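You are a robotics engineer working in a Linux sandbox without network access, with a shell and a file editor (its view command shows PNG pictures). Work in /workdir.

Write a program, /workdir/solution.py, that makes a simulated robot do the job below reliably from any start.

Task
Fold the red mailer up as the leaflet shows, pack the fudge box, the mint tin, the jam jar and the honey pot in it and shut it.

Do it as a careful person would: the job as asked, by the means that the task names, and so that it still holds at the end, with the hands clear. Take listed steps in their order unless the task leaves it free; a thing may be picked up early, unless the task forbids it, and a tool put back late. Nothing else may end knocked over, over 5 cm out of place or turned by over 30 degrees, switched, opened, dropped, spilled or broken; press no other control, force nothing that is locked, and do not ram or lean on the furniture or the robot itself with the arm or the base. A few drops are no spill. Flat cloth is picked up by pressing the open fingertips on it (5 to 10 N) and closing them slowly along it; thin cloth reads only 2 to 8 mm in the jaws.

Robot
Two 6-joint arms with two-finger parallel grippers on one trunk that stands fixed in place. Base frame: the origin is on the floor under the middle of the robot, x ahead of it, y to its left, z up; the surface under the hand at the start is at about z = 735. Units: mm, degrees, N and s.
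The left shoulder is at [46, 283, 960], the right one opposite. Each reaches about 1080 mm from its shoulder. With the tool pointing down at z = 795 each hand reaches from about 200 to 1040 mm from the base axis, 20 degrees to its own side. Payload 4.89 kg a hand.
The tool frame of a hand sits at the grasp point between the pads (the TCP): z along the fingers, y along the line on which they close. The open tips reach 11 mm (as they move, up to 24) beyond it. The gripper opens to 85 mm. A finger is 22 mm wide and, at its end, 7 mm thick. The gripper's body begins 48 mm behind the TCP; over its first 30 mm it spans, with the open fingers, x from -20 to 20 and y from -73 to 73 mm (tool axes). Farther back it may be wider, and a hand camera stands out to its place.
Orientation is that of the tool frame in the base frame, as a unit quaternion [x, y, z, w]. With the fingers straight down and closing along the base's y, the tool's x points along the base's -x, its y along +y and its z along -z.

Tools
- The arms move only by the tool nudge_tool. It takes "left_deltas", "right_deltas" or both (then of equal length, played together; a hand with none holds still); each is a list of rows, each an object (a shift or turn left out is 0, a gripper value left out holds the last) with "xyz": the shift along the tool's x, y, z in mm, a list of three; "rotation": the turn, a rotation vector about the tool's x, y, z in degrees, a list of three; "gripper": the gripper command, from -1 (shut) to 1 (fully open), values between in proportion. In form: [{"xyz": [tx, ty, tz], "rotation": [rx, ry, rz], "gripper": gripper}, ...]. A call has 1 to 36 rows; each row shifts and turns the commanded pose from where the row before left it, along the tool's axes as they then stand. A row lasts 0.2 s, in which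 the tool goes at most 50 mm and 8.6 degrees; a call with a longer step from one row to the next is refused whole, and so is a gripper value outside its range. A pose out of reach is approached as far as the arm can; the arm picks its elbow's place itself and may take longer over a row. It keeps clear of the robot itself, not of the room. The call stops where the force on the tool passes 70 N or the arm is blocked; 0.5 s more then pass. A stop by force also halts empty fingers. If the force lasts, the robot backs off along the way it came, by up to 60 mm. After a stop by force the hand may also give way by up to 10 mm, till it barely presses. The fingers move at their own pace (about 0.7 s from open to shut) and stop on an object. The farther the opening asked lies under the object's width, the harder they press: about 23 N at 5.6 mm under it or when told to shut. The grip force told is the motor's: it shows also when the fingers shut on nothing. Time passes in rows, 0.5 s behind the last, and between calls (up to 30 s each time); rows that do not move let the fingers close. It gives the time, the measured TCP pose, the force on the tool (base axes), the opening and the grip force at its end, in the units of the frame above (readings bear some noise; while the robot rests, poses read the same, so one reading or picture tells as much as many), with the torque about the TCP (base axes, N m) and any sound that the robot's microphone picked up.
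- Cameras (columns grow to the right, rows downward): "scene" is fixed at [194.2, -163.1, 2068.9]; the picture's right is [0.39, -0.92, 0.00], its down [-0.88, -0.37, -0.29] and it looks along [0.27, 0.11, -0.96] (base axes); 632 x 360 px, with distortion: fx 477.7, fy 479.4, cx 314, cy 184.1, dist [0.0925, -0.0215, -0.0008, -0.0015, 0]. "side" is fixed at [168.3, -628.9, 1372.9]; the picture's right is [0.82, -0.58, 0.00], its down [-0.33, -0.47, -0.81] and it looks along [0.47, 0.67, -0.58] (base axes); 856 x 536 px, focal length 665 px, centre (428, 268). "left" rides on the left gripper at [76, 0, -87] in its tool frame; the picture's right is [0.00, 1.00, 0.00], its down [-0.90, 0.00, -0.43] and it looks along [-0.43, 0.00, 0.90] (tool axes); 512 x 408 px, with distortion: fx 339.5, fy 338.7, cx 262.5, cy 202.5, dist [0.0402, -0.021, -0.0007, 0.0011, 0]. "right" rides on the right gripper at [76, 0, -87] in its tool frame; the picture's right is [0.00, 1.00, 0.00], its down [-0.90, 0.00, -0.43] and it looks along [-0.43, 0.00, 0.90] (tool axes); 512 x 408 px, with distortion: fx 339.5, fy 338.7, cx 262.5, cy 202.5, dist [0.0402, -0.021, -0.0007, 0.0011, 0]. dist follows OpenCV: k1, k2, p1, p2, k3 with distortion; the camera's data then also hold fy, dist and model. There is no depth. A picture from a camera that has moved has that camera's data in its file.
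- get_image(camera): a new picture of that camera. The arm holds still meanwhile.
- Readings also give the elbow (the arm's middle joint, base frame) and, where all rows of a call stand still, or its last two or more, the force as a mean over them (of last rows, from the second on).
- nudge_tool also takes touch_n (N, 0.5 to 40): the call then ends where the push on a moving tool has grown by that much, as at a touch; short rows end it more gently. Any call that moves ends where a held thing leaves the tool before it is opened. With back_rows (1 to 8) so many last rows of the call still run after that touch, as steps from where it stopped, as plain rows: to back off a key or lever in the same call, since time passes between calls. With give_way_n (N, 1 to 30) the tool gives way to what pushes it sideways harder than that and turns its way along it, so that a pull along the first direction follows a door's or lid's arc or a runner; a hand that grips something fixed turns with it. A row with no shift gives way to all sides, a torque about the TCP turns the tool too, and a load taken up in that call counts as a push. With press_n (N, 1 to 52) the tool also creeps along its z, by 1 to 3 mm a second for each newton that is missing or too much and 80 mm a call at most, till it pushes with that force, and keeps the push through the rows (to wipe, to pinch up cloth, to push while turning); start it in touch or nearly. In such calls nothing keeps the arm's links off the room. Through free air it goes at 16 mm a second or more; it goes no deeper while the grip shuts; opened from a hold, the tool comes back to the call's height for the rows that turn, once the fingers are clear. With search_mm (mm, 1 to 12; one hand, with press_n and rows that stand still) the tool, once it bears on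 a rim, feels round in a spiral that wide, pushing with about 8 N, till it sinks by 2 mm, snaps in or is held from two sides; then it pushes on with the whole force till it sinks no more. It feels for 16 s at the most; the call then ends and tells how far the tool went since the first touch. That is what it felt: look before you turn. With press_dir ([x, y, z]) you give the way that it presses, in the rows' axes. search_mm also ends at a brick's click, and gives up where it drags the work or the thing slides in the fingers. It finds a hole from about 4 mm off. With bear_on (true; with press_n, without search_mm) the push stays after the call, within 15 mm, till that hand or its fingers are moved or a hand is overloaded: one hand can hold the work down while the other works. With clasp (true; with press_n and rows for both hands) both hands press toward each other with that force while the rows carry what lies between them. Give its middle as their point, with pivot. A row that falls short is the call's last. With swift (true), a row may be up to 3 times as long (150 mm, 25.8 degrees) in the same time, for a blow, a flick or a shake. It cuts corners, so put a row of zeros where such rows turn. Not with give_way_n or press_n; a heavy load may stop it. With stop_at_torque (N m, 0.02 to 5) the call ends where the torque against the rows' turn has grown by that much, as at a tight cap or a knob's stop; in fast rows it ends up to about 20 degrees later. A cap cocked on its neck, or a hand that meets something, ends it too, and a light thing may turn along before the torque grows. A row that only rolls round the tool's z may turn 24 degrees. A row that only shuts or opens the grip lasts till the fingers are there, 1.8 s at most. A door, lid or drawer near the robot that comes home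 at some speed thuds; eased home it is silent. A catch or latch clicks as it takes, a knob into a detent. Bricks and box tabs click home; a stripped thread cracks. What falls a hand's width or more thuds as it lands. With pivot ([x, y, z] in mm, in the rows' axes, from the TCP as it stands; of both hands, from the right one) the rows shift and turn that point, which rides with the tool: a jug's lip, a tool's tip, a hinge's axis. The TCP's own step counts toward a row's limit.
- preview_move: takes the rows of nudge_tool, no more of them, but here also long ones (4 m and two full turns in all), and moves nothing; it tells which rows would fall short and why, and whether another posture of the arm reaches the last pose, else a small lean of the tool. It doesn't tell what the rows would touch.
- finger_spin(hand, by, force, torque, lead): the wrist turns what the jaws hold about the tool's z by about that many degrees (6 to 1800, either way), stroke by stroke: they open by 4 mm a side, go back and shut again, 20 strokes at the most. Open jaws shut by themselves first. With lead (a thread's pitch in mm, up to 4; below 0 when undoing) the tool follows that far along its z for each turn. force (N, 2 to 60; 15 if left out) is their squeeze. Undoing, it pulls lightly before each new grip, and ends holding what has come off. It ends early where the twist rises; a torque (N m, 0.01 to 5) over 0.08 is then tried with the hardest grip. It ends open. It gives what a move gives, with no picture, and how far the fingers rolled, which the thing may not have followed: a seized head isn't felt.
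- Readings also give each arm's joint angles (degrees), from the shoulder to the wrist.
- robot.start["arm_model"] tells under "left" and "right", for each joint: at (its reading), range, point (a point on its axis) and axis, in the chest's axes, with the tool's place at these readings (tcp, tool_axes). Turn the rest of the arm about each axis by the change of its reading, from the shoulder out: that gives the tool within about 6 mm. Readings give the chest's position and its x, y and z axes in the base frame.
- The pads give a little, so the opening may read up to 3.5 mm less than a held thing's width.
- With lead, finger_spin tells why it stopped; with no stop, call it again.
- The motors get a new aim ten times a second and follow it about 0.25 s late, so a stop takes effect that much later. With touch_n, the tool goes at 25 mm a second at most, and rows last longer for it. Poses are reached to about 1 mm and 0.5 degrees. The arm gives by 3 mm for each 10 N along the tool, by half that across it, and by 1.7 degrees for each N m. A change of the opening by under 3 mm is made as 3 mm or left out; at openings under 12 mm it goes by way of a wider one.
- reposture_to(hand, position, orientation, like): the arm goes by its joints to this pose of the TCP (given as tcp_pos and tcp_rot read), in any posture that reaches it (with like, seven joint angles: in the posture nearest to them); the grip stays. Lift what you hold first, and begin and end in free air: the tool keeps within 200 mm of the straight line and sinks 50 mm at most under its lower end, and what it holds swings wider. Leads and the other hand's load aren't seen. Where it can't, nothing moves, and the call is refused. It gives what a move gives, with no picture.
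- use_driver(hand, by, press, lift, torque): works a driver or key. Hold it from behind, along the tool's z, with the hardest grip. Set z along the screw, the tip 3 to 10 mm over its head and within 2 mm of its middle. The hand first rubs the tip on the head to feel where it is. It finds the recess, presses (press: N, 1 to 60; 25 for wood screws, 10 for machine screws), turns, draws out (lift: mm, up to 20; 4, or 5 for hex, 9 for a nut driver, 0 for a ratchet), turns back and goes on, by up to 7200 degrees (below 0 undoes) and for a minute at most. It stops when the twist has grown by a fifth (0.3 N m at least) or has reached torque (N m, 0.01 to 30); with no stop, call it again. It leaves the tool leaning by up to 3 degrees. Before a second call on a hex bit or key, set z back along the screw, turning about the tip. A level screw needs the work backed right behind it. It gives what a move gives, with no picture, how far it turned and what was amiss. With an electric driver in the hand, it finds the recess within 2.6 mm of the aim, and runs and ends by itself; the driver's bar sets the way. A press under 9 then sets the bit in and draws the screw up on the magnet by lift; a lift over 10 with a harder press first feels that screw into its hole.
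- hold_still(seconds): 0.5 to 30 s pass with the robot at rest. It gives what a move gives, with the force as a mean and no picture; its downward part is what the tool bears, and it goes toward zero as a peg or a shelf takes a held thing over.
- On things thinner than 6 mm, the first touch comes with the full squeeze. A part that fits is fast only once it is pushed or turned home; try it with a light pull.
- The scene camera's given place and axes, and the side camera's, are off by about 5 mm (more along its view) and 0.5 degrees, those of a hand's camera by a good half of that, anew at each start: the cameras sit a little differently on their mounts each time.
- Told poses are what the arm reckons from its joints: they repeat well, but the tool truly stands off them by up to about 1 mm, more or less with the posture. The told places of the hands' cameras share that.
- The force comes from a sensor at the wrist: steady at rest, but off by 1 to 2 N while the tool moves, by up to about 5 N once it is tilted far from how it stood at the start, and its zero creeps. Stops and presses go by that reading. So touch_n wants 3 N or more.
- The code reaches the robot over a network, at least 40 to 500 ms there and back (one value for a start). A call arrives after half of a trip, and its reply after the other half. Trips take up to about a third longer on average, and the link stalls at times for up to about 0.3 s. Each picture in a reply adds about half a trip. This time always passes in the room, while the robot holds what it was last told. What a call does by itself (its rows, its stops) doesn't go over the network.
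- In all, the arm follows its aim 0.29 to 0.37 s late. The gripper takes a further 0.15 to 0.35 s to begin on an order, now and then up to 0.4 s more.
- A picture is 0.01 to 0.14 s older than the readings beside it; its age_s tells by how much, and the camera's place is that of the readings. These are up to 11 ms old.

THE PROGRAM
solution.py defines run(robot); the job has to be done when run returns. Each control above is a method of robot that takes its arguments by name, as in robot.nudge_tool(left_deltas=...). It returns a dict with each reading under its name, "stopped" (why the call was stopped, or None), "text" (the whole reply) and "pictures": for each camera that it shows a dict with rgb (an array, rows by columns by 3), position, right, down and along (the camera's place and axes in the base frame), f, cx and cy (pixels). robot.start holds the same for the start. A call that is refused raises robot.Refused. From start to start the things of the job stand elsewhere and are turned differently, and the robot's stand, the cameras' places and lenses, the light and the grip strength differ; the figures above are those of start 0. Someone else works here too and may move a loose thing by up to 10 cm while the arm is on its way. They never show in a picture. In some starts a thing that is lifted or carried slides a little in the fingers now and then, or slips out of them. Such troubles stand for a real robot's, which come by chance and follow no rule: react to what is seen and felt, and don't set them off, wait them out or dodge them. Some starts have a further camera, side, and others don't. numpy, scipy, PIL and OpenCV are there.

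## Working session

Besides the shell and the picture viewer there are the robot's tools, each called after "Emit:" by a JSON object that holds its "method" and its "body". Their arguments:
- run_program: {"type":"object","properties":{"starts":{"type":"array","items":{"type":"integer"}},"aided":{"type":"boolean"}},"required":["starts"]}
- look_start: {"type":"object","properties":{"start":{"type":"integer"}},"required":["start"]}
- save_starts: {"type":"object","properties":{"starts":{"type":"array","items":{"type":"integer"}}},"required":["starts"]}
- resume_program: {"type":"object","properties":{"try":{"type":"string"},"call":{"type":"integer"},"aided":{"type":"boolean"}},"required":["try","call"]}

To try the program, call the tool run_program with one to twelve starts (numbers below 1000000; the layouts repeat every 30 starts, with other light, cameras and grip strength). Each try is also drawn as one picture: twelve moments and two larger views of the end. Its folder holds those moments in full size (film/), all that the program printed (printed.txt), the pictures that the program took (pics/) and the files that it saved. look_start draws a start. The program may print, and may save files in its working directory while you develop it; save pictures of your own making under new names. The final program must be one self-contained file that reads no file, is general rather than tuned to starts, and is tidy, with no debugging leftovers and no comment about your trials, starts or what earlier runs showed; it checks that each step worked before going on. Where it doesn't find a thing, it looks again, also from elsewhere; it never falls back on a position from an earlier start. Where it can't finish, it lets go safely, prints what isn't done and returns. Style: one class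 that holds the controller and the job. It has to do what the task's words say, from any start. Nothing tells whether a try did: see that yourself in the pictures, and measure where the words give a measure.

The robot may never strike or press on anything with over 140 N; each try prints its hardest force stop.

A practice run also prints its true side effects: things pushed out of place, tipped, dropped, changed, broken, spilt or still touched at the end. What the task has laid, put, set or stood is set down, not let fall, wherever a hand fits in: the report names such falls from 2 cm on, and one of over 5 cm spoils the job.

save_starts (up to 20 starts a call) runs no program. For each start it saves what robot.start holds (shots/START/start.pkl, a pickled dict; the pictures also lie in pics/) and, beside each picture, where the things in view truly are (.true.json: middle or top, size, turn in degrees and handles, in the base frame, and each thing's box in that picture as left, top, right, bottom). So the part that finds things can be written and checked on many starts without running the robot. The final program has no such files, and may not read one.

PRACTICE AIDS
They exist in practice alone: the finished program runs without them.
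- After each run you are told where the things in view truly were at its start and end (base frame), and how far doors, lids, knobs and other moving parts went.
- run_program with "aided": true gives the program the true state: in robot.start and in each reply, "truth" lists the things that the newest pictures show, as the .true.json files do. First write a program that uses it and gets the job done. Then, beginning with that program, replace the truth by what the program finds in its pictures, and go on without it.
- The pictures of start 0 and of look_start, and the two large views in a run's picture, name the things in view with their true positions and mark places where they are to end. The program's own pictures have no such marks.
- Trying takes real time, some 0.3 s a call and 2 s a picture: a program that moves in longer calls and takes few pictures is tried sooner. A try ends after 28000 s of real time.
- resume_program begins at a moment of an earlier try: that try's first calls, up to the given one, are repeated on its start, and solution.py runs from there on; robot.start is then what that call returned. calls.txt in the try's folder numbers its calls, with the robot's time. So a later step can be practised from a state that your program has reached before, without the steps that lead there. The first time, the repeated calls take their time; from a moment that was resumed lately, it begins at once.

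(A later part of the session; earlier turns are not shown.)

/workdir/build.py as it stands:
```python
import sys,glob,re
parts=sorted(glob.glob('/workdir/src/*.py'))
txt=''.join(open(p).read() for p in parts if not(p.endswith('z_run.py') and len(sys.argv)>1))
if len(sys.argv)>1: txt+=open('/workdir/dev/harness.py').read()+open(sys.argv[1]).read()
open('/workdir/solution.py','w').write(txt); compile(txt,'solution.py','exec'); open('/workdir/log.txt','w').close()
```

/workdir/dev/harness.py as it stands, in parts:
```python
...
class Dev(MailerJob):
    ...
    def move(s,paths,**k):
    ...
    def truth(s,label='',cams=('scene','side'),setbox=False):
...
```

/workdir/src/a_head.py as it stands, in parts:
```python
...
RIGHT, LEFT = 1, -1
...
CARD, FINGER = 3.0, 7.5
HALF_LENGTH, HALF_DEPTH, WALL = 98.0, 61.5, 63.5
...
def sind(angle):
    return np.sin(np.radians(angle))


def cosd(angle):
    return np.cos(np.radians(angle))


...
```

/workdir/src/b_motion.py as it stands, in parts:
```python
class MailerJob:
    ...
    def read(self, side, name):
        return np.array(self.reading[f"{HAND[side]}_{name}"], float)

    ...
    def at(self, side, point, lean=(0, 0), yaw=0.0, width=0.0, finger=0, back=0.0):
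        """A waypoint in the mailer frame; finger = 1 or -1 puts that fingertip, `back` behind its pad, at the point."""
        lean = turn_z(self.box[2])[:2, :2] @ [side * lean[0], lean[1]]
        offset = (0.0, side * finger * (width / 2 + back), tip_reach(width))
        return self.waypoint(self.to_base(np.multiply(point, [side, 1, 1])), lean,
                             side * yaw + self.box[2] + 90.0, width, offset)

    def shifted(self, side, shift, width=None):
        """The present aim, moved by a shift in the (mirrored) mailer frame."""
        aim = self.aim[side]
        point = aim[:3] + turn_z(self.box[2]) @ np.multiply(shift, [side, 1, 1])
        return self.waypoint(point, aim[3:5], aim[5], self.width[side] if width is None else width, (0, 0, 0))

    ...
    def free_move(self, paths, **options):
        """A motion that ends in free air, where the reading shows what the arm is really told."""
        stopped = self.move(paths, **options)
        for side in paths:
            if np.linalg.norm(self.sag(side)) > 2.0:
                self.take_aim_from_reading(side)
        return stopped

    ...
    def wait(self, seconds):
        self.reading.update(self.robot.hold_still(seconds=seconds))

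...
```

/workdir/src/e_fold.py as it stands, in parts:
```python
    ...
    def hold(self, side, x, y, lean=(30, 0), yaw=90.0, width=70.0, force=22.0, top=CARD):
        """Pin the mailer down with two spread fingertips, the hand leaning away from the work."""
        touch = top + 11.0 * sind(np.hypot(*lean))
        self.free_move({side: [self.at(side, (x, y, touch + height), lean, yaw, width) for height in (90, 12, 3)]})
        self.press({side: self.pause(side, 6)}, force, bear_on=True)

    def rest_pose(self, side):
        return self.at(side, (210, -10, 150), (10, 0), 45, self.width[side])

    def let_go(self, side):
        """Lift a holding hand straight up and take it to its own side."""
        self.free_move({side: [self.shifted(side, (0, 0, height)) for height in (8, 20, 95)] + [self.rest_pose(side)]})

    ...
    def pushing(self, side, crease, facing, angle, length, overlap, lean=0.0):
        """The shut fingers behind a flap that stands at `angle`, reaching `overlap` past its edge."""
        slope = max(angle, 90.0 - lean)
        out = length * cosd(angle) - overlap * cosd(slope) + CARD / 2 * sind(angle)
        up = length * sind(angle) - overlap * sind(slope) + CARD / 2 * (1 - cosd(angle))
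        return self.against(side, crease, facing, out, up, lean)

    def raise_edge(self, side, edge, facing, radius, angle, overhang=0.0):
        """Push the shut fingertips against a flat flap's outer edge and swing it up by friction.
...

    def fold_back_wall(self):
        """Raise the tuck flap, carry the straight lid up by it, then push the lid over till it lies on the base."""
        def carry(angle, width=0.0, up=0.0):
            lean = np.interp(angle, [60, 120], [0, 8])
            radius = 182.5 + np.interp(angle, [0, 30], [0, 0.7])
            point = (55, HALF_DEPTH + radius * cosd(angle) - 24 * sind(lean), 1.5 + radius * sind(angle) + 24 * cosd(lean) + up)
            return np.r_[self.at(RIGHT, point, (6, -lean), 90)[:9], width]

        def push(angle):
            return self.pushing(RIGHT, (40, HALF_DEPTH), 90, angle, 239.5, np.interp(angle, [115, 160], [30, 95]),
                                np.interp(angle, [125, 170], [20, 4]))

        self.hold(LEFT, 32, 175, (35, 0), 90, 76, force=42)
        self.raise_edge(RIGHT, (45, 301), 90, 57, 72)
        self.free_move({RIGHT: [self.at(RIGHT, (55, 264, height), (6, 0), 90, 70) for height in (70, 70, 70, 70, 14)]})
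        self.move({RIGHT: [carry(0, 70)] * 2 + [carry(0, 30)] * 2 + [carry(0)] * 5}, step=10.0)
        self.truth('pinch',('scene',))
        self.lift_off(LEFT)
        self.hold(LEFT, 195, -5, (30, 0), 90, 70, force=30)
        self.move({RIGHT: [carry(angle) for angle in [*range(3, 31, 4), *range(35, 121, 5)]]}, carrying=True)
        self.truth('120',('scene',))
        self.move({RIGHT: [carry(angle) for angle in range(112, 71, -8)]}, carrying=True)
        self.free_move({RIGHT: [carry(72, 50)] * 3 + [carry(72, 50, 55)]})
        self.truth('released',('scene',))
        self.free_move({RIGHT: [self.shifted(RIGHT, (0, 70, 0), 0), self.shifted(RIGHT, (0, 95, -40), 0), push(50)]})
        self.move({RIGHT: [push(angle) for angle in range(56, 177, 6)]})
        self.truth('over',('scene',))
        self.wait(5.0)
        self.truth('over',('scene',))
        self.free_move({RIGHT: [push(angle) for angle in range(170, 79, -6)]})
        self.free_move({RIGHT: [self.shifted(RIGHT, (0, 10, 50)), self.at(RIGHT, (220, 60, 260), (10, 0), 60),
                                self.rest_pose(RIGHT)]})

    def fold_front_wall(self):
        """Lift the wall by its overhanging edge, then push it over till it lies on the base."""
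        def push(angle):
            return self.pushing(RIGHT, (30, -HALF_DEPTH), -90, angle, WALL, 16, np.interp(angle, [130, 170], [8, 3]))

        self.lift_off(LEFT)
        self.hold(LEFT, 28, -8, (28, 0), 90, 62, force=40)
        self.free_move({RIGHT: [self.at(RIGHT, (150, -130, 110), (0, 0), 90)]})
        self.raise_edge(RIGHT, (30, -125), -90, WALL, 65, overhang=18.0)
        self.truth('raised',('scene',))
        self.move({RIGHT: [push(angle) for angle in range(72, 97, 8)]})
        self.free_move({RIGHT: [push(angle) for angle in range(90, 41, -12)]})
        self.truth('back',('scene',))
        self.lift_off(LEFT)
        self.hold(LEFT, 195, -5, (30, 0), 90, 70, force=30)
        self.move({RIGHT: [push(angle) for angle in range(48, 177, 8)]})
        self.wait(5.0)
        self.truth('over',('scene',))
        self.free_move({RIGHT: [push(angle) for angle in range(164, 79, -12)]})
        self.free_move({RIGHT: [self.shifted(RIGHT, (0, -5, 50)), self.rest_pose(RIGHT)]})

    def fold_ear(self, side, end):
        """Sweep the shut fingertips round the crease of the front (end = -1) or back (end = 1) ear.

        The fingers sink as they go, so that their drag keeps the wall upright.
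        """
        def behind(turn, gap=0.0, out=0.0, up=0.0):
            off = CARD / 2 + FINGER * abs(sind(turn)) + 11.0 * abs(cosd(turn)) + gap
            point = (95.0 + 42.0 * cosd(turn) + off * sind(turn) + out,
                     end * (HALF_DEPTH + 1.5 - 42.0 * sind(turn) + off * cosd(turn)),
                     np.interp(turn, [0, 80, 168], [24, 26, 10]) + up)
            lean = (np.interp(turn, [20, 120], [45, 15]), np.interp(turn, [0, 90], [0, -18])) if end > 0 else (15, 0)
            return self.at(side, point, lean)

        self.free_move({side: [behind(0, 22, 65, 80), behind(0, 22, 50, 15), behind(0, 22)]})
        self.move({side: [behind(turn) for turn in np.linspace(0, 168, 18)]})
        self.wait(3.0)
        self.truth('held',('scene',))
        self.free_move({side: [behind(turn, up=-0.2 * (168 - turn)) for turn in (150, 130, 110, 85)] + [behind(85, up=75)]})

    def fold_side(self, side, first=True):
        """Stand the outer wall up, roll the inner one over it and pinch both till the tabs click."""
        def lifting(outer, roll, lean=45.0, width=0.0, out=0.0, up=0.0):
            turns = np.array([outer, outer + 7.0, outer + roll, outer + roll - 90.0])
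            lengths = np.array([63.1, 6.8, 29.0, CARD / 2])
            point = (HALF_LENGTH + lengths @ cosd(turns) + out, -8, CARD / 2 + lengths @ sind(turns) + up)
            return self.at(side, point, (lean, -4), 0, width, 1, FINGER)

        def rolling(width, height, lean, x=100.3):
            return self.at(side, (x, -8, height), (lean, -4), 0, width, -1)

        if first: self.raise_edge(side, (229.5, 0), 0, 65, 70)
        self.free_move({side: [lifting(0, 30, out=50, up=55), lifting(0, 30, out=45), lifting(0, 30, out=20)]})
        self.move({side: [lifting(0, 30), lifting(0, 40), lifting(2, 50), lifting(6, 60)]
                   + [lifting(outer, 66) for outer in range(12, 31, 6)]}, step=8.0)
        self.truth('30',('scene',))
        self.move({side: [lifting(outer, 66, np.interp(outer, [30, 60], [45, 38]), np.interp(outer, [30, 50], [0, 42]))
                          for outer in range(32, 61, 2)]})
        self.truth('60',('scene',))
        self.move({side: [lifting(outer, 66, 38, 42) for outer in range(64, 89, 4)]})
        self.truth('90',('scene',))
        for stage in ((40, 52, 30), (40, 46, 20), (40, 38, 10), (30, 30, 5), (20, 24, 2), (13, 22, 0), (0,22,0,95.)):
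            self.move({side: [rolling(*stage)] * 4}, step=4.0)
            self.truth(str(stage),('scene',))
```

Emit:
{"method": "resume_program", "body": {"try": "033_start23", "call": 49, "aided": true}}

```text
start 23: the program ran to its end; ended at 211 s after 32 calls; force stops 0; side effects: gift box left inner is still touched; picture: runs/044_start23/film.png
truly, at the start (base frame, mm): red mailer middle [612.0, -38.0, 736.0], turned -102.0 degrees; fudge box middle [820.0, -294.0, 746.0], turned 84.0 degrees; red mailer inside top [616.0, -39.0, 738.0], turned -102.0 degrees; mint tin middle [570.0, -405.0, 747.0], turned -159.0 degrees; jam jar middle [611.0, 277.0, 753.0], turned 24.0 degrees; honey pot middle [839.0, 176.0, 753.0], turned 43.0 degrees; red mailer left inner wall middle [653.0, 157.0, 736.0], turned to 0.0 degrees (shut 90.0, open 0.0); red mailer left wall top middle [646.0, 123.0, 736.0], turned to 0.0 degrees (shut 90.0, open 0.0); red mailer left front ear middle [548.0, 101.0, 736.0], turned to -0.0 degrees (shut 90.0, open 0.0); red mailer left outer wall middle [639.0, 89.0, 736.0], turned to 0.0 degrees (shut 90.0, open 0.0); red mailer right inner wall middle [570.0, -233.0, 736.0], turned to 0.0 degrees (shut 90.0, open 0.0); red mailer right wall top middle [577.0, -199.0, 736.0], turned to 0.0 degrees (shut 90.0, open 0.0); red mailer right outer wall middle [584.0, -165.0, 736.0], turned to 0.0 degrees (shut 90.0, open 0.0); red mailer left back ear middle [727.0, 63.0, 736.0], turned to 0.0 degrees (shut 90.0, open 0.0); red mailer right back ear middle [676.0, -177.0, 736.0], turned to 0.0 degrees (shut 90.0, open 0.0); red mailer right front ear middle [496.0, -138.0, 736.0], turned to -0.0 degrees (shut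 90.0, open 0.0)
truly, at the end (base frame, mm): red mailer middle [575.0, -54.0, 737.0], turned -87.0 degrees; fudge box middle [820.0, -294.0, 746.0], turned 84.0 degrees; red mailer inside top [579.0, -54.0, 738.0], turned -87.0 degrees; mint tin middle [570.0, -405.0, 747.0], turned -159.0 degrees; jam jar middle [611.0, 277.0, 753.0], turned 24.0 degrees; honey pot middle [839.0, 176.0, 753.0], turned 43.0 degrees; red mailer left inner wall middle [565.0, 145.0, 736.0], turned to 0.6 degrees (shut 90.0, open 0.0); red mailer left wall top middle [567.0, 111.0, 736.0], turned to -0.5 degrees (shut 90.0, open 0.0); red mailer right front ear middle [505.0, -172.0, 769.0], turned to -45.2 degrees (shut 90.0, open 0.0); red mailer left outer wall middle [568.0, 76.0, 737.0], turned to -0.0 degrees (shut 90.0, open 0.0); red mailer front wall middle [518.0, -57.0, 767.0], turned to 97.6 degrees (shut 90.0, open 0.0); red mailer left front ear middle [493.0, 56.0, 769.0], turned to -45.2 degrees (shut 90.0, open 0.0); red mailer left back ear middle [660.0, 73.0, 737.0], turned to 0.0 degrees (shut 90.0, open 0.0); red mailer right outer wall middle [582.0, -184.0, 737.0], turned to 0.6 degrees (shut 90.0, open 0.0); red mailer right wall top middle [584.0, -219.0, 737.0], turned to -0.1 degrees (shut 90.0, open 0.0); red mailer right inner wall middle [586.0, -253.0, 737.0], turned to -0.1 degrees (shut 90.0, open 0.0)
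truly, parts that move: red mailer left inner wall turns from 90 (shut) to 0 (open) degrees: 0 at the start, 0 to 0.6 on the way, 0.6 at the end; red mailer left wall top turns from 90 (shut) to 0 (open) degrees: 0 at the start, -0.5 to 0 on the way, -0.5 at the end; red mailer left front ear turns from 90 (shut) to 0 (open) degrees: -0 at the start, -78.8 to -0 on the way, -45.2 at the end; red mailer left outer wall turns from 90 (shut) to 0 (open) degrees: 0 at the start, 0 to 0 on the way, -0 at the end; red mailer right inner wall turns from 90 (shut) to 0 (open) degrees: 0 at the start, -0.1 to 0 on the way, -0.1 at the end; red mailer right wall top turns from 90 (shut) to 0 (open) degrees: 0 at the start, -0.1 to 0 on the way, -0.1 at the end; red mailer right outer wall turns from 90 (shut) to 0 (open) degrees: 0 at the start, 0 to 0.6 on the way, 0.6 at the end; red mailer left back ear turns from 90 (shut) to 0 (open) degrees: 0 at the start, 0 to 0.1 on the way, 0 at the end
```

```bash
cd /workdir && cat log.txt
```

```text
----------- 09:24:27
== start [569.0, -55.0, 736.0] -88.0 tilt 0 
   box [569.3 -55.2 -88.4] 13
t77.0 L tip[195.1 -6.  11. ] e[-0. -0.9 -0.6] F[-0.2 1. -0.9] w70.4 
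t79.6 L tip[194.8 -4.7  6.8] e[-0. 0. 0.] F[-2.6 -3.2 30.9] w72.8 
t83.6 R tip[54.7 -99.2 38.4] e[-0.3 0.5 -0.5] F[-0.4 0.2 -0.2] w0.0 
t87.4 R tip[54.8 -28.3 29.9] e[-0.2 0.2 4. ] F[1.7 -4.6 10.3] w0.0 
== held 150 0.5 [571.0, -55.0, 736.0] -88.0 tilt 0 FW=142 lFE=-11 rFE=-11
t91.9 R tip[55.7 -99.5 38.5] e[0.7 0.3 -0.4] F[-0.4 0.4 -0.1] w0.0 
== rest [571.0, -55.0, 737.0] -88.0 tilt 0 FW=84
t96.0 R tip[54.9 -28.5 29.3] e[-0.1 0.1 3.4] F[1.1 -5.3 9.1] w0.0 
== held 150 30 [572.0, -55.0, 736.0] -88.0 tilt 0 FW=142 lFE=-12 rFE=-12
t130.0 R tip[55.3 -99.8 39.2] e[0.3 0. 0.3] F[-0.2 0. -0.4] w0.0 
== rest [572.0, -55.0, 737.0] -88.0 tilt 0 FW=84
t133.9 R tip[54.7 -24.6 25.8] e[-0.3 -0.4 8.7] F[2.3 -8.5 21.5] w0.0 
== held 162 3 [574.0, -54.0, 736.0] -87.0 tilt 0 FW=148 lFE=-28 rFE=-28
t140.9 R tip[55.1 -99.2 38.1] e[0.  0.4 -0.8] F[-0.8 0.2 -1.1] w0.0 
== rest [574.0, -54.0, 737.0] -87.0 tilt 0 FW=88 lFE=-11 rFE=-11
t144.9 R tip[54.6 -23.1 21.4] e[-0.3 -1.5 15.5] F[2. -15.  40.1] w0.0 
== held 176 3 [575.0, -54.0, 736.0] -87.0 tilt 0 FW=161 lFE=-73 rFE=-73
t152.1 R tip[55. -99.7 38.5] e[-0.  0. -0.4] F[-0.2 -0.2 -0.1] w0.0 
== rest [575.0, -54.0, 737.0] -87.0 tilt 0 FW=94 lFE=-35 rFE=-35
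t156.0 R tip[54.6 -22.  14.6] e[-0.3 -0.6 13.6] F[2.1 -11.1 34.6] w0.0 
== held 182 20 [576.0, -54.0, 736.0] -87.0 tilt 0 FW=163 lFE=-79 rFE=-79
t180.0 R tip[55.4 -99.5 38.4] e[0.3 0.2 -0.5] F[0.  0.4 -0.3] w0.0 
== rest [576.0, -54.0, 737.0] -87.0 tilt 0 FW=98 lFE=-45 rFE=-45
== later [575.0, -54.0, 737.0] -87.0 tilt 0 FW=98 lFE=-45 rFE=-45
real 164
```

```bash
cd /workdir && python3 - <<'EOF'
s=open('src/e_fold.py').read()
a=s.index("        def push(angle):\n            return self.pushing(RIGHT, (40, HALF"); b=s.index("        self.hold(LEFT, 32, 175")
s=s[:a]+'''        def push(angle, overlap=30.0):
            return self.pushing(RIGHT, (30, HALF_DEPTH), 90, angle, 239.5, overlap, np.interp(overlap, [30, 190], [20, 6]))

'''+s[b:]
a=s.index("        self.free_move({RIGHT: [self.shifted(RIGHT, (0, 70, 0), 0)"); b=s.index("        self.free_move({RIGHT: [self.shifted(RIGHT, (0, 10, 50))")
s=s[:a]+'''        self.free_move({RIGHT: [self.shifted(RIGHT, (0, 80, 0), 0), self.shifted(RIGHT, (-15, 125, -60), 0),
                                self.shifted(RIGHT, (-25, 135, -125), 0)]})
        path = [push(angle) for angle in range(44, 123, 6)] + [push(124, overlap) for overlap in range(50, 191, 20)]
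        self.move({RIGHT: path})
        self.truth('slid',('side',))
        self.crease(RIGHT, [push(angle, 190) for angle in (131, 138, 145, 152)])
        self.free_move({RIGHT: path[:5:-1]})
'''+s[b:]
a=s.index("        self.move({RIGHT: [push(angle) for angle in range(48, 177, 8)]})"); b=s.index("        self.free_move({RIGHT: [self.shifted(RIGHT, (0, -5, 50))")
s=s[:a]+'''        self.crease(RIGHT, [push(angle) for angle in range(48, 153, 8)])
        self.free_move({RIGHT: [push(angle) for angle in range(140, 79, -12)]})
'''+s[b:]
s=s.replace("WALL, 16, np.interp(angle, [130, 170], [8, 3]))","WALL, 14, 6)")
s=s.replace('''    def fold_back_wall(self):''','''    def crease(self, side, path):
        """Push a wall over along a path and bear down on it, so that it springs back to upright."""
        self.move({side: path + [path[-1] - np.eye(10)[2] * depth for depth in (4, 8, 12, 12, 12)]})
        self.truth('crease',('scene','side'))
        self.move({side: path[:-4:-1]})

    def fold_back_wall(self):''')
s=s.replace('''        self.wait(3.0)
        self.truth('held',('scene',))
''','')
s=s.replace("[behind(0, 22, 65, 80), behind(0, 22, 50, 15), behind(0, 22)]","[behind(-25, 12, 65, 80), behind(-25, 12, 50, 15), behind(-25, 12)]").replace("np.linspace(0, 168, 18)","np.linspace(-20, 168, 20)")
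open('src/e_fold.py','w').write(s)
EOF
cat > dev/x3.py <<'EOF'
def experiment(j):
    j.edge=478; j.box=np.array([565.8,-54.1,-89.7])
    j.fold_back_wall()
    j.truth('back wall',setbox=True)
    j.fold_front_wall()
    j.let_go(LEFT)
    j.truth('front wall',setbox=True)
EOF
python3 build.py dev/x3.py; sed -n 36,40p runs/043_start23/calls.txt
```

```text
36 42.1 s nudge_tool
37 42.3 s get_image
38 42.5 s get_image
39 43.7 s nudge_tool
40 46.9 s nudge_tool
```

Emit:
{"method": "resume_program", "body": {"try": "043_start23", "call": 39, "aided": true}}

```text
start 23: the program ran to its end; ended at 155 s after 59 calls; force stops 0; side effects: none; picture: runs/045_start23/film.png
truly, at the start (base frame, mm): red mailer middle [612.0, -38.0, 736.0], turned -102.0 degrees; fudge box middle [820.0, -294.0, 746.0], turned 84.0 degrees; red mailer inside top [616.0, -39.0, 738.0], turned -102.0 degrees; mint tin middle [570.0, -405.0, 747.0], turned -159.0 degrees; jam jar middle [611.0, 277.0, 753.0], turned 24.0 degrees; honey pot middle [839.0, 176.0, 753.0], turned 43.0 degrees; red mailer left inner wall middle [653.0, 157.0, 736.0], turned to 0.0 degrees (shut 90.0, open 0.0); red mailer left wall top middle [646.0, 123.0, 736.0], turned to 0.0 degrees (shut 90.0, open 0.0); red mailer left front ear middle [548.0, 101.0, 736.0], turned to -0.0 degrees (shut 90.0, open 0.0); red mailer left outer wall middle [639.0, 89.0, 736.0], turned to 0.0 degrees (shut 90.0, open 0.0); red mailer right inner wall middle [570.0, -233.0, 736.0], turned to 0.0 degrees (shut 90.0, open 0.0); red mailer right wall top middle [577.0, -199.0, 736.0], turned to 0.0 degrees (shut 90.0, open 0.0); red mailer right outer wall middle [584.0, -165.0, 736.0], turned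 to 0.0 degrees (shut 90.0, open 0.0); red mailer left back ear middle [727.0, 63.0, 736.0], turned to 0.0 degrees (shut 90.0, open 0.0); red mailer right back ear middle [676.0, -177.0, 736.0], turned to 0.0 degrees (shut 90.0, open 0.0); red mailer right front ear middle [496.0, -138.0, 736.0], turned to -0.0 degrees (shut 90.0, open 0.0)
truly, at the end (base frame, mm): red mailer middle [577.0, -48.0, 737.0], turned -84.0 degrees; fudge box middle [820.0, -294.0, 746.0], turned 84.0 degrees; red mailer inside top [581.0, -48.0, 738.0], turned -84.0 degrees; mint tin middle [570.0, -405.0, 747.0], turned -159.0 degrees; jam jar middle [611.0, 277.0, 753.0], turned 24.0 degrees; honey pot middle [839.0, 176.0, 753.0], turned 43.0 degrees; red mailer left lid wing middle [662.0, 72.0, 855.0], turned to 0.7 degrees (shut 90.0, open 0.0); red mailer left inner wall middle [556.0, 150.0, 736.0], turned to 0.5 degrees (shut 90.0, open 0.0); red mailer left wall top middle [560.0, 116.0, 737.0], turned to -0.5 degrees (shut 90.0, open 0.0); red mailer right front ear middle [520.0, -177.0, 766.0], turned to -0.9 degrees (shut 90.0, open 0.0); red mailer left front ear middle [495.0, 66.0, 766.0], turned to -0.9 degrees (shut 90.0, open 0.0); red mailer right inner wall middle [598.0, -246.0, 737.0], turned to 0.0 degrees (shut 90.0, open 0.0); red mailer left back ear middle [637.0, 81.0, 765.0], turned to -5.5 degrees (shut 90.0, open 0.0); red mailer right lid wing middle [685.0, -148.0, 855.0], turned to 0.3 degrees (shut 90.0, open 0.0); red mailer left outer wall middle [563.0, 81.0, 737.0], turned to 0.0 degrees (shut 90.0, open 0.0); red mailer right wall top middle [594.0, -212.0, 737.0], turned to 0.0 degrees (shut 90.0, open 0.0)
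truly, parts that move: red mailer left inner wall turns from 90 (shut) to 0 (open) degrees: 0 at the start, 0 to 1.2 on the way, 0.5 at the end; red mailer left wall top turns from 90 (shut) to 0 (open) degrees: 0 at the start, -0.6 to 0.8 on the way, -0.5 at the end; red mailer left front ear turns from 90 (shut) to 0 (open) degrees: -0 at the start, -10.1 to 0.1 on the way, -0.9 at the end; red mailer left outer wall turns from 90 (shut) to 0 (open) degrees: 0 at the start, -1.9 to 0.7 on the way, 0 at the end; red mailer right inner wall turns from 90 (shut) to 0 (open) degrees: 0 at the start, 0 to 0 on the way, 0 at the end; red mailer right wall top turns from 90 (shut) to 0 (open) degrees: 0 at the start, 0 to 0 on the way, 0 at the end; red mailer right outer wall turns from 90 (shut) to 0 (open) degrees: 0 at the start, 0 to 0.2 on the way, 0 at the end; red mailer left back ear turns from 90 (shut) to 0 (open) degrees: 0 at the start, -16.3 to 0.3 on the way, -5.5 at the end
```

```bash
cd /workdir && tail -n +12 log.txt
```

```text
t73.2 R tip[55.3 245.1 28.5] e[0.4 1.4 3.1] F[0.6 6.6 3.4] w3.1 
== pinch [566.0, -54.0, 737.0] -90.0 tilt 0 TUCK=88
t76.2 L tip[75. 176.4 96.3] e[-0.2 -0.2 0.1] F[0.4 0.4 -1. ] w76.3 
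t78.6 L tip[195.1 -5.1 11.7] e[0.1 -0.  0. ] F[-0.1 1.1 -0.4] w70.4 
t80.5 L tip[195.1 -4.1  6.8] e[-0. 0. 0.] F[-3.1 -2.6 31.2] w72.5 
t86.2 R tip[54.1 -31.7 188.4] e[-0.9 1.9 4.6] F[-0.4 2.1 -0.6] w3.1 
== 120 [566.0, -53.0, 737.0] -90.0 tilt 0 BW=115 LID=7 TUCK=-24
t89.3 R tip[54.6 118.6 204.3] e[-0.4 1.2 4.7] F[-1.9 -0.6 -1.4] w2.8 
t91.6 R tip[55.1 118.5 262. ] e[-0.2 1.2 4.1] F[-0.7 0.3 -0.4] w50.5 
== released [566.0, -53.0, 737.0] -90.0 tilt 0 BW=50 TUCK=5
t93.8 R tip[30.2 253.9 134.4] e[0.5 0.3 0.6] F[-0.5 0.3 0.1] w0.0 
t99.3 R tip[29.8 44. 43.5] e[-0.3 1.5 0.9] F[0.1 1.3 2.9] w0.0 
== slid [566.0, -53.0, 737.0] -90.0 tilt 0 BW=121
t102.1 R tip[29.7 30.3 26.3] e[-0.3 4.3 13. ] F[1.4 3.2 28.1] w0.0 
== crease [566.0, -53.0, 736.0] -90.0 tilt 0 BW=145 lBE=-16 rBE=-16
t103.8 R tip[30.3 33.9 34.7] e[0.3 0.7 -0.3] F[0.2 2.1 0.7] w0.0 
t107.8 R tip[29.8 106.9 205.7] e[-0.2 0.5 0.7] F[1.1 0.6 0.3] w0.0 
t111.1 R tip[210.2 -10. 150.7] e[0.2 -0.1 0.7] F[-0.1 0.3 0.3] w0.0 
== back wall [565.0, -53.0, 737.0] -90.0 tilt 0 lBE=-6 rBE=-6
   box [565.  -53.2 -90. ] 7
t113.8 L tip[238.6 -4.4 95.7] e[-0.2 -0.1 -0.4] F[0.1 0.4 -1.1] w69.8 
t116.1 L tip[28. -8. 10.9] e[0.  0.1 -0.2] F[-0.4 0.6 -0.3] w61.7 
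t118.0 L tip[28. -6.8 6.4] e[-0. 0. 0.] F[0.3 -4.1 38.7] w65.1 
t120.2 R tip[150. -130.5 110.7] e[0.2 -0.5 0.7] F[0.2 -0.4 -0.5] w0.0 
t122.3 R tip[29.5 -140.  -14.1] e[-0.4 -0.5 0.9] F[-0.2 0.6 -0.3] w0.0 
t123.2 R tip[29.8 -136.8 -13.7] e[-0.1 -1.2 0.8] F[0.5 -3.2 0. ] w0.0 
t125.2 R tip[30.3 -136.2 -13.7] e[0. 0. 0.] F[2.8 -12.2  2.1] w0.0 
t128.8 R tip[29.9 -95.8 41.7] e[-0.4 2.  1. ] F[-1.2 -5.  2.4] w0.0 
== raised [568.0, -53.0, 736.0] -89.0 tilt 0 BW=74 FW=68 lBE=-6
t130.5 R tip[31. -68.6 49. ] e[0.9 -3.3 -1.1] F[5. -21.7  0.6] w0.0 
t132.8 R tip[29.6 -111.8  28.6] e[-0.4 3.6 0.4] F[-0.4 0.2 -0.3] w0.0 
== back [576.0, -49.0, 736.0] -85.0 tilt 0 BW=73 FW=40 lBE=-6
t135.5 L tip[72.5 -7.2 95.9] e[0. -0.5 0.4] F[-0.4 0.8 -0.3] w61.1 
t137.5 L tip[195.8 -5.1 12.4] e[0.8 -0.1 0.8] F[-1.  1. -0.4] w70.1 
t139.5 L tip[195.6 -4.2  6.7] e[-0. 0. 0.] F[-1.9 -2. 28.4] w72.8 
t144.1 R tip[29.8 -24.5 22.1] e[-0.1 1.2 8.8] F[1.1 -2.9 21.5] w0.0 
== crease [576.0, -48.0, 736.0] -84.0 tilt 0 BW=73 FW=142 lBE=-6 lFE=-10 rFE=-10
t145.8 R tip[30.8 -34.4 35.6] e[0.8 -0.1 -0.6] F[0.3 -1.6 -0.9] w0.0 
t147.8 R tip[30.5 -78.8 49.2] e[0.5 1.1 0.1] F[-0.3 0.4 -0.8] w0.0 
t151.2 R tip[209.5 -9.1 149.3] e[-0.6 0.8 -0.7] F[-0.7 0.4 -0.8] w0.0 
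t155.0 L tip[210.4 -10.1 149.9] e[0.3 -0.1 -0.1] F[-1.4 0.2 -0.6] w70.1 
== front wall [577.0, -48.0, 737.0] -84.0 tilt 0 lBE=-6
   box [577.1 -48.1 -83.9] 7
real 147
```

```bash
cd /workdir && python3 - <<'EOF'
s=open('src/e_fold.py').read()
s=s.replace('''        self.hold(LEFT, 28, -8, (28, 0), 90, 62, force=40)''','''        self.hold(LEFT, 28, -10, (28, 0), 90, 62, force=42)''')
s=s.replace("(30, -125), -90, WALL, 65, overhang=18.0)","(24, -125), -90, WALL, 62, overhang=18.0)")
s=s.replace('''        self.move({RIGHT: [push(angle) for angle in range(72, 97, 8)]})
        self.free_move({RIGHT: [push(angle) for angle in range(90, 41, -12)]})
''','''        self.free_move({RIGHT: [push(angle) for angle in (54, 42, 28)]})
''')
s=s.replace("self.crease(RIGHT, [push(angle) for angle in range(48, 153, 8)])","self.crease(RIGHT, [push(angle) for angle in range(36, 157, 8)], 15.0)")
s=s.replace("self.crease(RIGHT, [push(angle, 190) for angle in (131, 138, 145, 152)])","self.crease(RIGHT, [push(angle, 190) for angle in (131, 138, 145, 152)], 12.0)")
s=s.replace("def crease(self, side, path):","def crease(self, side, path, depth):").replace("np.eye(10)[2] * depth for depth in (4, 8, 12, 12, 12)]","np.eye(10)[2] * depth * part for part in (0.3, 0.6, 1, 1, 1)]")
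s=s.replace("(30, -HALF_DEPTH), -90, angle, WALL, 14, 6)","(24, -HALF_DEPTH), -90, angle, WALL, np.interp(angle, [60, 120], [18, 12]), 6)")
b=s.index("    def fold_side(")
s=s[:b]+'''    def straighten_front_wall(self, side):
        path = [self.pushing(side, (55, -HALF_DEPTH), -90, angle, WALL, 14, 6) for angle in (68, 78, 86, 92, 94, 94, 94)]
        above = path[0] + np.eye(10)[2] * 50
        self.free_move({side: [above, path[0]]})
        self.free_move({side: path + path[3::-1] + [above]})

    def prop_back_wall(self, side):
        """Bring a hand round behind the lid and push it till the back wall is upright."""
        def push(angle):
            return self.pushing(side, (35, HALF_DEPTH), 90, angle, 239.5, 30, 20)

        self.free_move({side: [self.shifted(side, (0, 0, height)) for height in (8, 20, 95)]
                        + [self.at(side, (150, -10, 190), (20, 0), 90), self.at(side, (170, 40, 275), (10, 10), 90),
                           self.at(side, (110, 175, 250), (0, 20), 90), push(60)]})
        self.move({side: [push(angle) for angle in (66, 72, 78, 84, 88, 92, 94, 94)]})

    def fold_side(self, side, prop):
        """Stand the outer wall up, roll the inner one over it and pinch both till the tabs click."""
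        def lifting(outer, roll, lean=45.0, width=0.0, out=0.0, up=0.0):
            turns = np.array([outer, outer + 7.0, outer + roll, outer + roll - 90.0])
            lengths = np.array([63.1, 6.8, 29.0, CARD / 2])
            point = (HALF_LENGTH + lengths @ cosd(turns) + out, -8, CARD / 2 + lengths @ sind(turns) + up)
            return self.at(side, point, (lean, -6), 0, width, 1, FINGER)

        def rolling(width, height, lean, x=101.5):
            return self.at(side, (x, -8, height), (lean, -6), 0, width, -1)

        self.raise_edge(side, (229.5, 0), 0, 65, 70)
        self.free_move({side: [lifting(0, 30, out=50, up=55), lifting(0, 30, out=45), lifting(0, 30, out=20)]})
        self.move({side: [lifting(0, 30), lifting(0, 40), lifting(2, 50), lifting(6, 60)]
                   + [lifting(outer, 66) for outer in range(12, 31, 6)]
                   + [lifting(outer, 66, np.interp(outer, [30, 60], [45, 38]), np.interp(outer, [30, 50], [0, 42]))
                      for outer in range(32, 61, 2)] + [lifting(outer, 66, 38, 42) for outer in range(64, 85, 4)]}, step=8.0)
        self.truth('84',('scene',))
        for stage in ((36, 52, 30), (36, 47, 20)):
            self.move({side: [rolling(*stage)] * 3}, step=4.0)
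            self.truth(str(stage),('scene',))
        if prop:
            self.prop_back_wall(-side)
            self.truth('propped')
        for stage in ((38, 42, 13), (38, 36, 9), (32, 30, 5), (25, 26, 2), (18, 24, 0), (12, 22, 0, 100.5), (0,22,0,95.)):
            self.move({side: [rolling(*stage)] * 4}, step=4.0)
            self.truth(str(stage),('scene',))
'''
open('src/e_fold.py','w').write(s)
EOF
cat > dev/x3.py <<'EOF'
def experiment(j):
    j.edge=478; j.box=np.array([565.,-53.2,-90])
    j.fold_front_wall()
    j.let_go(LEFT)
    j.truth('front wall',setbox=True)
    j.verbose=False
    for side in (RIGHT,LEFT):
        j.hold(-side,28,-5,(28,0),90,24,force=32)
        for end in (1,-1):
            j.fold_ear(side,end)
            j.truth('ear',('scene',))
        if side==RIGHT:
            j.let_go(LEFT)
            j.free_move({RIGHT:[j.rest_pose(RIGHT)]})
    j.verbose=True
    j.straighten_front_wall(LEFT)
    j.truth('ears',setbox=True)
    j.fold_side(LEFT,True)
    j.truth('end',('scene','side','left'))
EOF
python3 build.py dev/x3.py; grep -n "111\.\|113\." runs/045_start23/calls.txt
```

```text
69:69 111.1 s nudge_tool
70:70 111.2 s get_image
71:71 111.5 s get_image
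73:73 113.8 s nudge_tool
```

Emit:
{"method": "resume_program", "body": {"try": "045_start23", "call": 69, "aided": true}}

```text
start 23: the program ran to its end; ended at 277 s after 90 calls; force stops 0; side effects: gift box left side is still touched; gift box left inner is still touched; gift box flap is still touched; picture: runs/046_start23/film.png
truly, at the start (base frame, mm): red mailer middle [612.0, -38.0, 736.0], turned -102.0 degrees; fudge box middle [820.0, -294.0, 746.0], turned 84.0 degrees; red mailer inside top [616.0, -39.0, 738.0], turned -102.0 degrees; mint tin middle [570.0, -405.0, 747.0], turned -159.0 degrees; jam jar middle [611.0, 277.0, 753.0], turned 24.0 degrees; honey pot middle [839.0, 176.0, 753.0], turned 43.0 degrees; red mailer left inner wall middle [653.0, 157.0, 736.0], turned to 0.0 degrees (shut 90.0, open 0.0); red mailer left wall top middle [646.0, 123.0, 736.0], turned to 0.0 degrees (shut 90.0, open 0.0); red mailer left front ear middle [548.0, 101.0, 736.0], turned to -0.0 degrees (shut 90.0, open 0.0); red mailer left outer wall middle [639.0, 89.0, 736.0], turned to 0.0 degrees (shut 90.0, open 0.0); red mailer right inner wall middle [570.0, -233.0, 736.0], turned to 0.0 degrees (shut 90.0, open 0.0); red mailer right wall top middle [577.0, -199.0, 736.0], turned to 0.0 degrees (shut 90.0, open 0.0); red mailer right outer wall middle [584.0, -165.0, 736.0], turned to 0.0 degrees (shut 90.0, open 0.0); red mailer left back ear middle [727.0, 63.0, 736.0], turned to 0.0 degrees (shut 90.0, open 0.0); red mailer right back ear middle [676.0, -177.0, 736.0], turned to 0.0 degrees (shut 90.0, open 0.0); red mailer right front ear middle [496.0, -138.0, 736.0], turned to -0.0 degrees (shut 90.0, open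 0.0)
truly, at the end (base frame, mm): red mailer middle [578.0, -53.0, 737.0], turned -90.0 degrees; fudge box middle [820.0, -294.0, 746.0], turned 84.0 degrees; red mailer inside top [582.0, -53.0, 738.0], turned -90.0 degrees; mint tin middle [570.0, -405.0, 747.0], turned -159.0 degrees; jam jar middle [611.0, 277.0, 753.0], turned 24.0 degrees; honey pot middle [839.0, 176.0, 753.0], turned 43.0 degrees; red mailer left inner wall middle [577.0, 39.0, 772.0], turned to 122.0 degrees (shut 90.0, open 0.0); red mailer left outer wall middle [577.0, 45.0, 768.0], turned to 90.4 degrees (shut 90.0, open 0.0); red mailer left wall top middle [577.0, 42.0, 801.0], turned to 57.4 degrees (shut 90.0, open 0.0); red mailer left front ear middle [538.0, 42.0, 770.0], turned to 90.0 degrees (shut 90.0, open 0.0); red mailer tuck flap middle [626.0, -52.0, 947.0], turned to 3.6 degrees (shut 90.0, open 0.0); red mailer left lid wing middle [634.0, 58.0, 860.0], turned to -0.8 degrees (shut 90.0, open 0.0); red mailer front wall middle [512.0, -53.0, 768.0], turned to 81.9 degrees (shut 90.0, open 0.0); red mailer lid middle [634.0, -52.0, 860.0], turned to 2.7 degrees (shut 90.0, open 0.0); red mailer back wall middle [639.0, -52.0, 768.0], turned to 91.0 degrees (shut 90.0, open 0.0); red mailer right lid wing middle [634.0, -163.0, 861.0], turned to 1.3 degrees (shut 90.0, open 0.0)
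truly, parts that move: red mailer left inner wall turns from 90 (shut) to 0 (open) degrees: 0 at the start, 0 to 126.5 on the way, 122 at the end; red mailer left wall top turns from 90 (shut) to 0 (open) degrees: 0 at the start, -0.6 to 57.4 on the way, 57.4 at the end; red mailer left front ear turns from 90 (shut) to 0 (open) degrees: -0 at the start, -19.4 to 170.7 on the way, 90 at the end; red mailer left outer wall turns from 90 (shut) to 0 (open) degrees: 0 at the start, -1.9 to 91.7 on the way, 90.4 at the end; red mailer right inner wall turns from 90 (shut) to 0 (open) degrees: 0 at the start, 0 to 0 on the way, 0 at the end; red mailer right wall top turns from 90 (shut) to 0 (open) degrees: 0 at the start, 0 to 0 on the way, 0 at the end; red mailer right outer wall turns from 90 (shut) to 0 (open) degrees: 0 at the start, 0 to 0.1 on the way, 0.1 at the end; red mailer left back ear turns from 90 (shut) to 0 (open) degrees: 0 at the start, -16.3 to 158.9 on the way, 89.9 at the end
```

```bash
cd /workdir && cat log.txt
```

```text
----------- 09:37:16
t112.6 L tip[238.9 -5.6 85.3] e[-0.5 -1.3 -11.7] F[-0.6 1.3 -0.9] w72.8 
t115.0 L tip[28.2 -10.  12.7] e[0.3 0.1 1.5] F[-1.1 0.6 -0.6] w62.0 
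t117.5 L tip[28. -8.8 6.4] e[-0. 0. 0.] F[1.5 -2.8 41.7] w65.1 
t119.7 R tip[150. -130.  109.7] e[-0.2 -0.1 -0.3] F[0.1 0.4 -0.4] w0.0 
t121.8 R tip[24.5 -139.7 -16.1] e[0.4 -0.3 -1.1] F[-0.4 0.3 -0.4] w0.0 
t122.8 R tip[24.2 -136.8 -15.8] e[0.1 -1.3 -1.3] F[-0.9 -4.2 0. ] w0.0 
t124.7 R tip[24.7 -136.  -15.7] e[0. 0. 0.] F[2.9 -11.5  2. ] w0.0 
t128.3 R tip[23.9 -98.6 38.2] e[-0.7 2.1 0.9] F[-0.5 -5.8 2.6] w0.0 
== raised [567.0, -53.0, 736.0] -90.0 tilt 0 BW=75 FW=66 lBE=-6
t129.9 R tip[23.9 -120.3  11.9] e[-0.1 3.5 0.6] F[-0.3 -1.  0.1] w0.0 
== back [567.0, -53.0, 736.0] -90.0 tilt 0 BW=75 FW=37 lBE=-6
t132.5 L tip[72.9 -9.1 96. ] e[0.2 -0.4 0.3] F[-0.5 0.5 -1.2] w62.3 
t134.4 L tip[194.9 -5.3 11.6] e[-0.1 -0.3 -0.1] F[-0.4 1.2 -0.7] w70.4 
t136.9 L tip[194.7 -5.2  7. ] e[-0. 0. 0.] F[-1.7 -2.6 28.7] w71.9 
t141.9 R tip[23.6 -19.6 24.6] e[-0.2 2.4 16.5] F[3.2 -3.6 35.8] w0.0 
== crease [575.0, -52.0, 736.0] -88.0 tilt 0 BW=74 FW=146 lBE=-6 lFE=-19 rBE=-6 rFE=-19
t143.8 R tip[24.4 -30.7 35. ] e[0.5 -0.3 0. ] F[-0.9 -1.6 -0.4] w0.0 
t145.7 R tip[24. -79.1 47.2] e[0.1 0.5 0.1] F[0.1 0.7 -0.5] w0.0 
t149.1 R tip[209.7 -9.5 149.4] e[-0.2 0.4 -0.6] F[-0.5 -0.1 -0.3] w0.0 
t152.9 L tip[209.9 -10. 149.7] e[-0. -0. -0.2] F[-0.4 0.3 -0.8] w69.8 
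== front wall [575.0, -52.0, 737.0] -88.0 tilt 0 lBE=-6 lFE=-7 rFE=-7
   box [575.  -52.2 -88.3] 7
== ear [576.0, -52.0, 736.0] -88.0 tilt 0 BW=73 FW=78 lBE=-5 lFE=-7 rBE=83 rFE=-7
== ear [576.0, -52.0, 736.0] -88.0 tilt 0 BW=73 FW=75 lBE=-5 lFE=-7 rBE=83 rFE=86
== ear [579.0, -53.0, 736.0] -89.0 tilt 0 BW=75 FW=75 lBE=84 lFE=-7 rBE=83 rFE=86
== ear [579.0, -53.0, 736.0] -89.0 tilt 0 BW=75 FW=74 lBE=84 lFE=88 rBE=83 rFE=86
t214.7 L tip[55.1 -93.  44.9] e[0.1 -0.2 -0.2] F[-0.2 1.3 0.3] w0.0 
t218.0 L tip[54.9 -92.8 94.7] e[-0.  0. -0.4] F[-0.5 0.3 -0.1] w0.0 
== ears [579.0, -53.0, 736.0] -89.0 tilt 0 BW=75 FW=78 lBE=84 lFE=88 rBE=83 rFE=86
   box [579.4 -53.  -89. ] 7
t222.5 L tip[244.8 -0.4  2.6] e[0.8 -0.4 -0.4] F[-0.4 0.2 -0.7] w0.0 
t224.3 L tip[244.2 -0.4 -1.1] e[-0. 0. 0.] F[0.4 0.2 5.4] w0.0 
t225.2 L tip[241.4 -0.2 -0.9] e[1.2 0.3 -0.3] F[3.1 -0.3 4.3] w0.0 
t227.2 L tip[235.1  0.  -0.8] e[-0. 0. 0.] F[8.9 -0.8 5.5] w0.0 
t229.3 L tip[234.5 -0.2 -0.9] e[-0. 0. 0.] F[12.9 0.2 5.7] w0.0 
t234.6 L tip[188.3  0.  58.7] e[-1.9 0.2 1.8] F[3.2 0.1 8.5] w0.0 
t236.4 L tip[216.2 -0.5 72.7] e[-3. -0.3 -1.4] F[-0.4 -0. -0.5] w0.0 
t239.0 L tip[219.  -7.5  9.9] e[-0.1 0.2 -0.3] F[-0.1 1.2 -0.8] w0.0 
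t247.8 L tip[103.1 -7.1 69.3] e[0.4 -0.1 0. ] F[-0.  2.5 1.1] w41.9 
== 84 [580.0, -53.0, 736.0] -89.0 tilt 0 BW=74 FW=78 lBE=86 lFE=88 lI=65 lO=81 lT=9 rBE=83 rFE=86
t250.0 L tip[86.6 -7.7 61.6] e[0.6 0.8 0.6] F[-0.2 2.7 1.9] w36.3 
== (36, 52, 30) [580.0, -53.0, 736.0] -89.0 tilt 0 BW=74 FW=78 lBE=91 lFE=91 lI=80 lO=90 lT=12 rBE=83 rFE=86
t251.8 L tip[84.8 -8.1 53.3] e[0.3 0.3 0.1] F[-0.1 0.1 2.8] w36.0 
== (36, 47, 20) [580.0, -53.0, 736.0] -89.0 tilt 0 BW=74 FW=78 lBE=95 lFE=97 lI=100 lO=92 lT=12 rBE=83 rFE=86
t257.0 R tip[34.6 179. 177.5] e[-0.5 -0.4 0.1] F[0.9 0.7 0.1] w0.0 
t259.4 R tip[34.8 55.4 208.4] e[-0.2 0.  0.4] F[0.8 1. 0. ] w0.0 
== propped [579.0, -53.0, 736.0] -90.0 tilt 0 BW=91 FW=78 lBE=90 lFE=89 lI=102 lO=90 lT=9 LID=4 TUCK=4
t261.6 L tip[83.4 -8.1 47.3] e[0.4 0.1 0.9] F[-1.  0.7 1.1] w39.1 
== (38, 42, 13) [578.0, -54.0, 736.0] -90.0 tilt 0 BW=91 FW=78 lBE=90 lFE=90 lI=112 lO=90 lT=9 LID=3 TUCK=4
t263.6 L tip[83.1 -7.1 39.9] e[0.4 1. 0.7] F[-0.5 0.4 1.5] w39.1 
== (38, 36, 9) [578.0, -54.0, 736.0] -90.0 tilt 0 BW=91 FW=78 lBE=90 lFE=89 lI=122 lO=89 lT=9 LID=3 TUCK=4
t266.9 L tip[85.5 -7.5 32.7] e[-0.1 0.5 1.3] F[-0.7 0.3 2.4] w31.9 
== (32, 30, 5) [577.0, -52.0, 736.0] -91.0 tilt 0 BW=91 FW=79 lBE=90 lFE=90 lI=126 lO=90 lT=16 LID=2 TUCK=4
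t269.4 L tip[88.7 -7.7 29.4] e[-0.3 0.3 2.8] F[-0.5 1.1 5.8] w26.7 
== (25, 26, 2) [577.0, -52.0, 737.0] -91.0 tilt 0 BW=91 FW=80 lBE=90 lFE=90 lI=125 lO=90 lT=28 LID=2 TUCK=4
t271.8 L tip[92.6 -7.9 26.7] e[0. 0.2 2.6] F[0.9 -0.9 7.5] w20.1 
== (18, 24, 0) [576.0, -51.0, 736.0] -91.0 tilt 0 BW=91 FW=81 lBE=90 lFE=90 lI=124 lO=90 lT=40 LID=2 TUCK=4
t274.2 L tip[95.7 -7.5 24.4] e[1. 0.6 2.4] F[1.9 -1.2 7. ] w13.6 
== (12, 22, 0, 100.5) [577.0, -51.0, 736.0] -90.0 tilt 0 BW=91 FW=81 lBE=90 lFE=90 lI=123 lO=90 lT=51 LID=2 TUCK=4
t276.3 L tip[95.7 -7.9 23.3] e[0.5 0.1 1.6] F[0.3 -0.5 4.9] w9.3 
== (0, 22, 0, 95.0) [578.0, -53.0, 737.0] -90.0 tilt 0 BW=91 FW=82 lBE=90 lFE=90 lI=122 lO=90 lT=57 LID=3 TUCK=4
== end [578.0, -53.0, 737.0] -90.0 tilt 0 BW=91 FW=82 lBE=90 lFE=90 lI=122 lO=90 lT=57 LID=3 TUCK=4
real 248
```

```bash
cd /workdir && tail -5 runs/046_start23/calls.txt; cat > dev/x4.py <<'EOF'
def experiment(j):
    j.edge=478; j.box=np.array([578.,-53,-90]); j.width[LEFT]=0
    for k in range(3):
        j.move({LEFT:[j.shifted(LEFT,(0,0,-5))]*3},step=3)
        j.truth('drag',('scene',))
    j.move({LEFT:[j.shifted(LEFT,(0,0,9))]*3},step=3)
    j.truth('drag',('scene',))
    j.free_move({RIGHT:[j.shifted(RIGHT,(0,50,0)),j.shifted(RIGHT,(60,90,60)),j.at(RIGHT,(220,60,270),(10,0),90),j.at(RIGHT,(150,-80,130),(10,0),90)]})
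    j.truth('unpropped',('scene',))
    j.straighten_front_wall(RIGHT)
    j.truth('front',('scene',))
    for k in range(3):
        j.move({LEFT:[j.shifted(LEFT,(0,0,-5))]*3},step=3)
        j.truth('drag',('scene',))
EOF
python3 build.py dev/x4.py
```

```text
155 276.3 s nudge_tool
156 276.5 s get_image
157 276.7 s get_image
158 276.9 s get_image
159 277.1 s get_image
```

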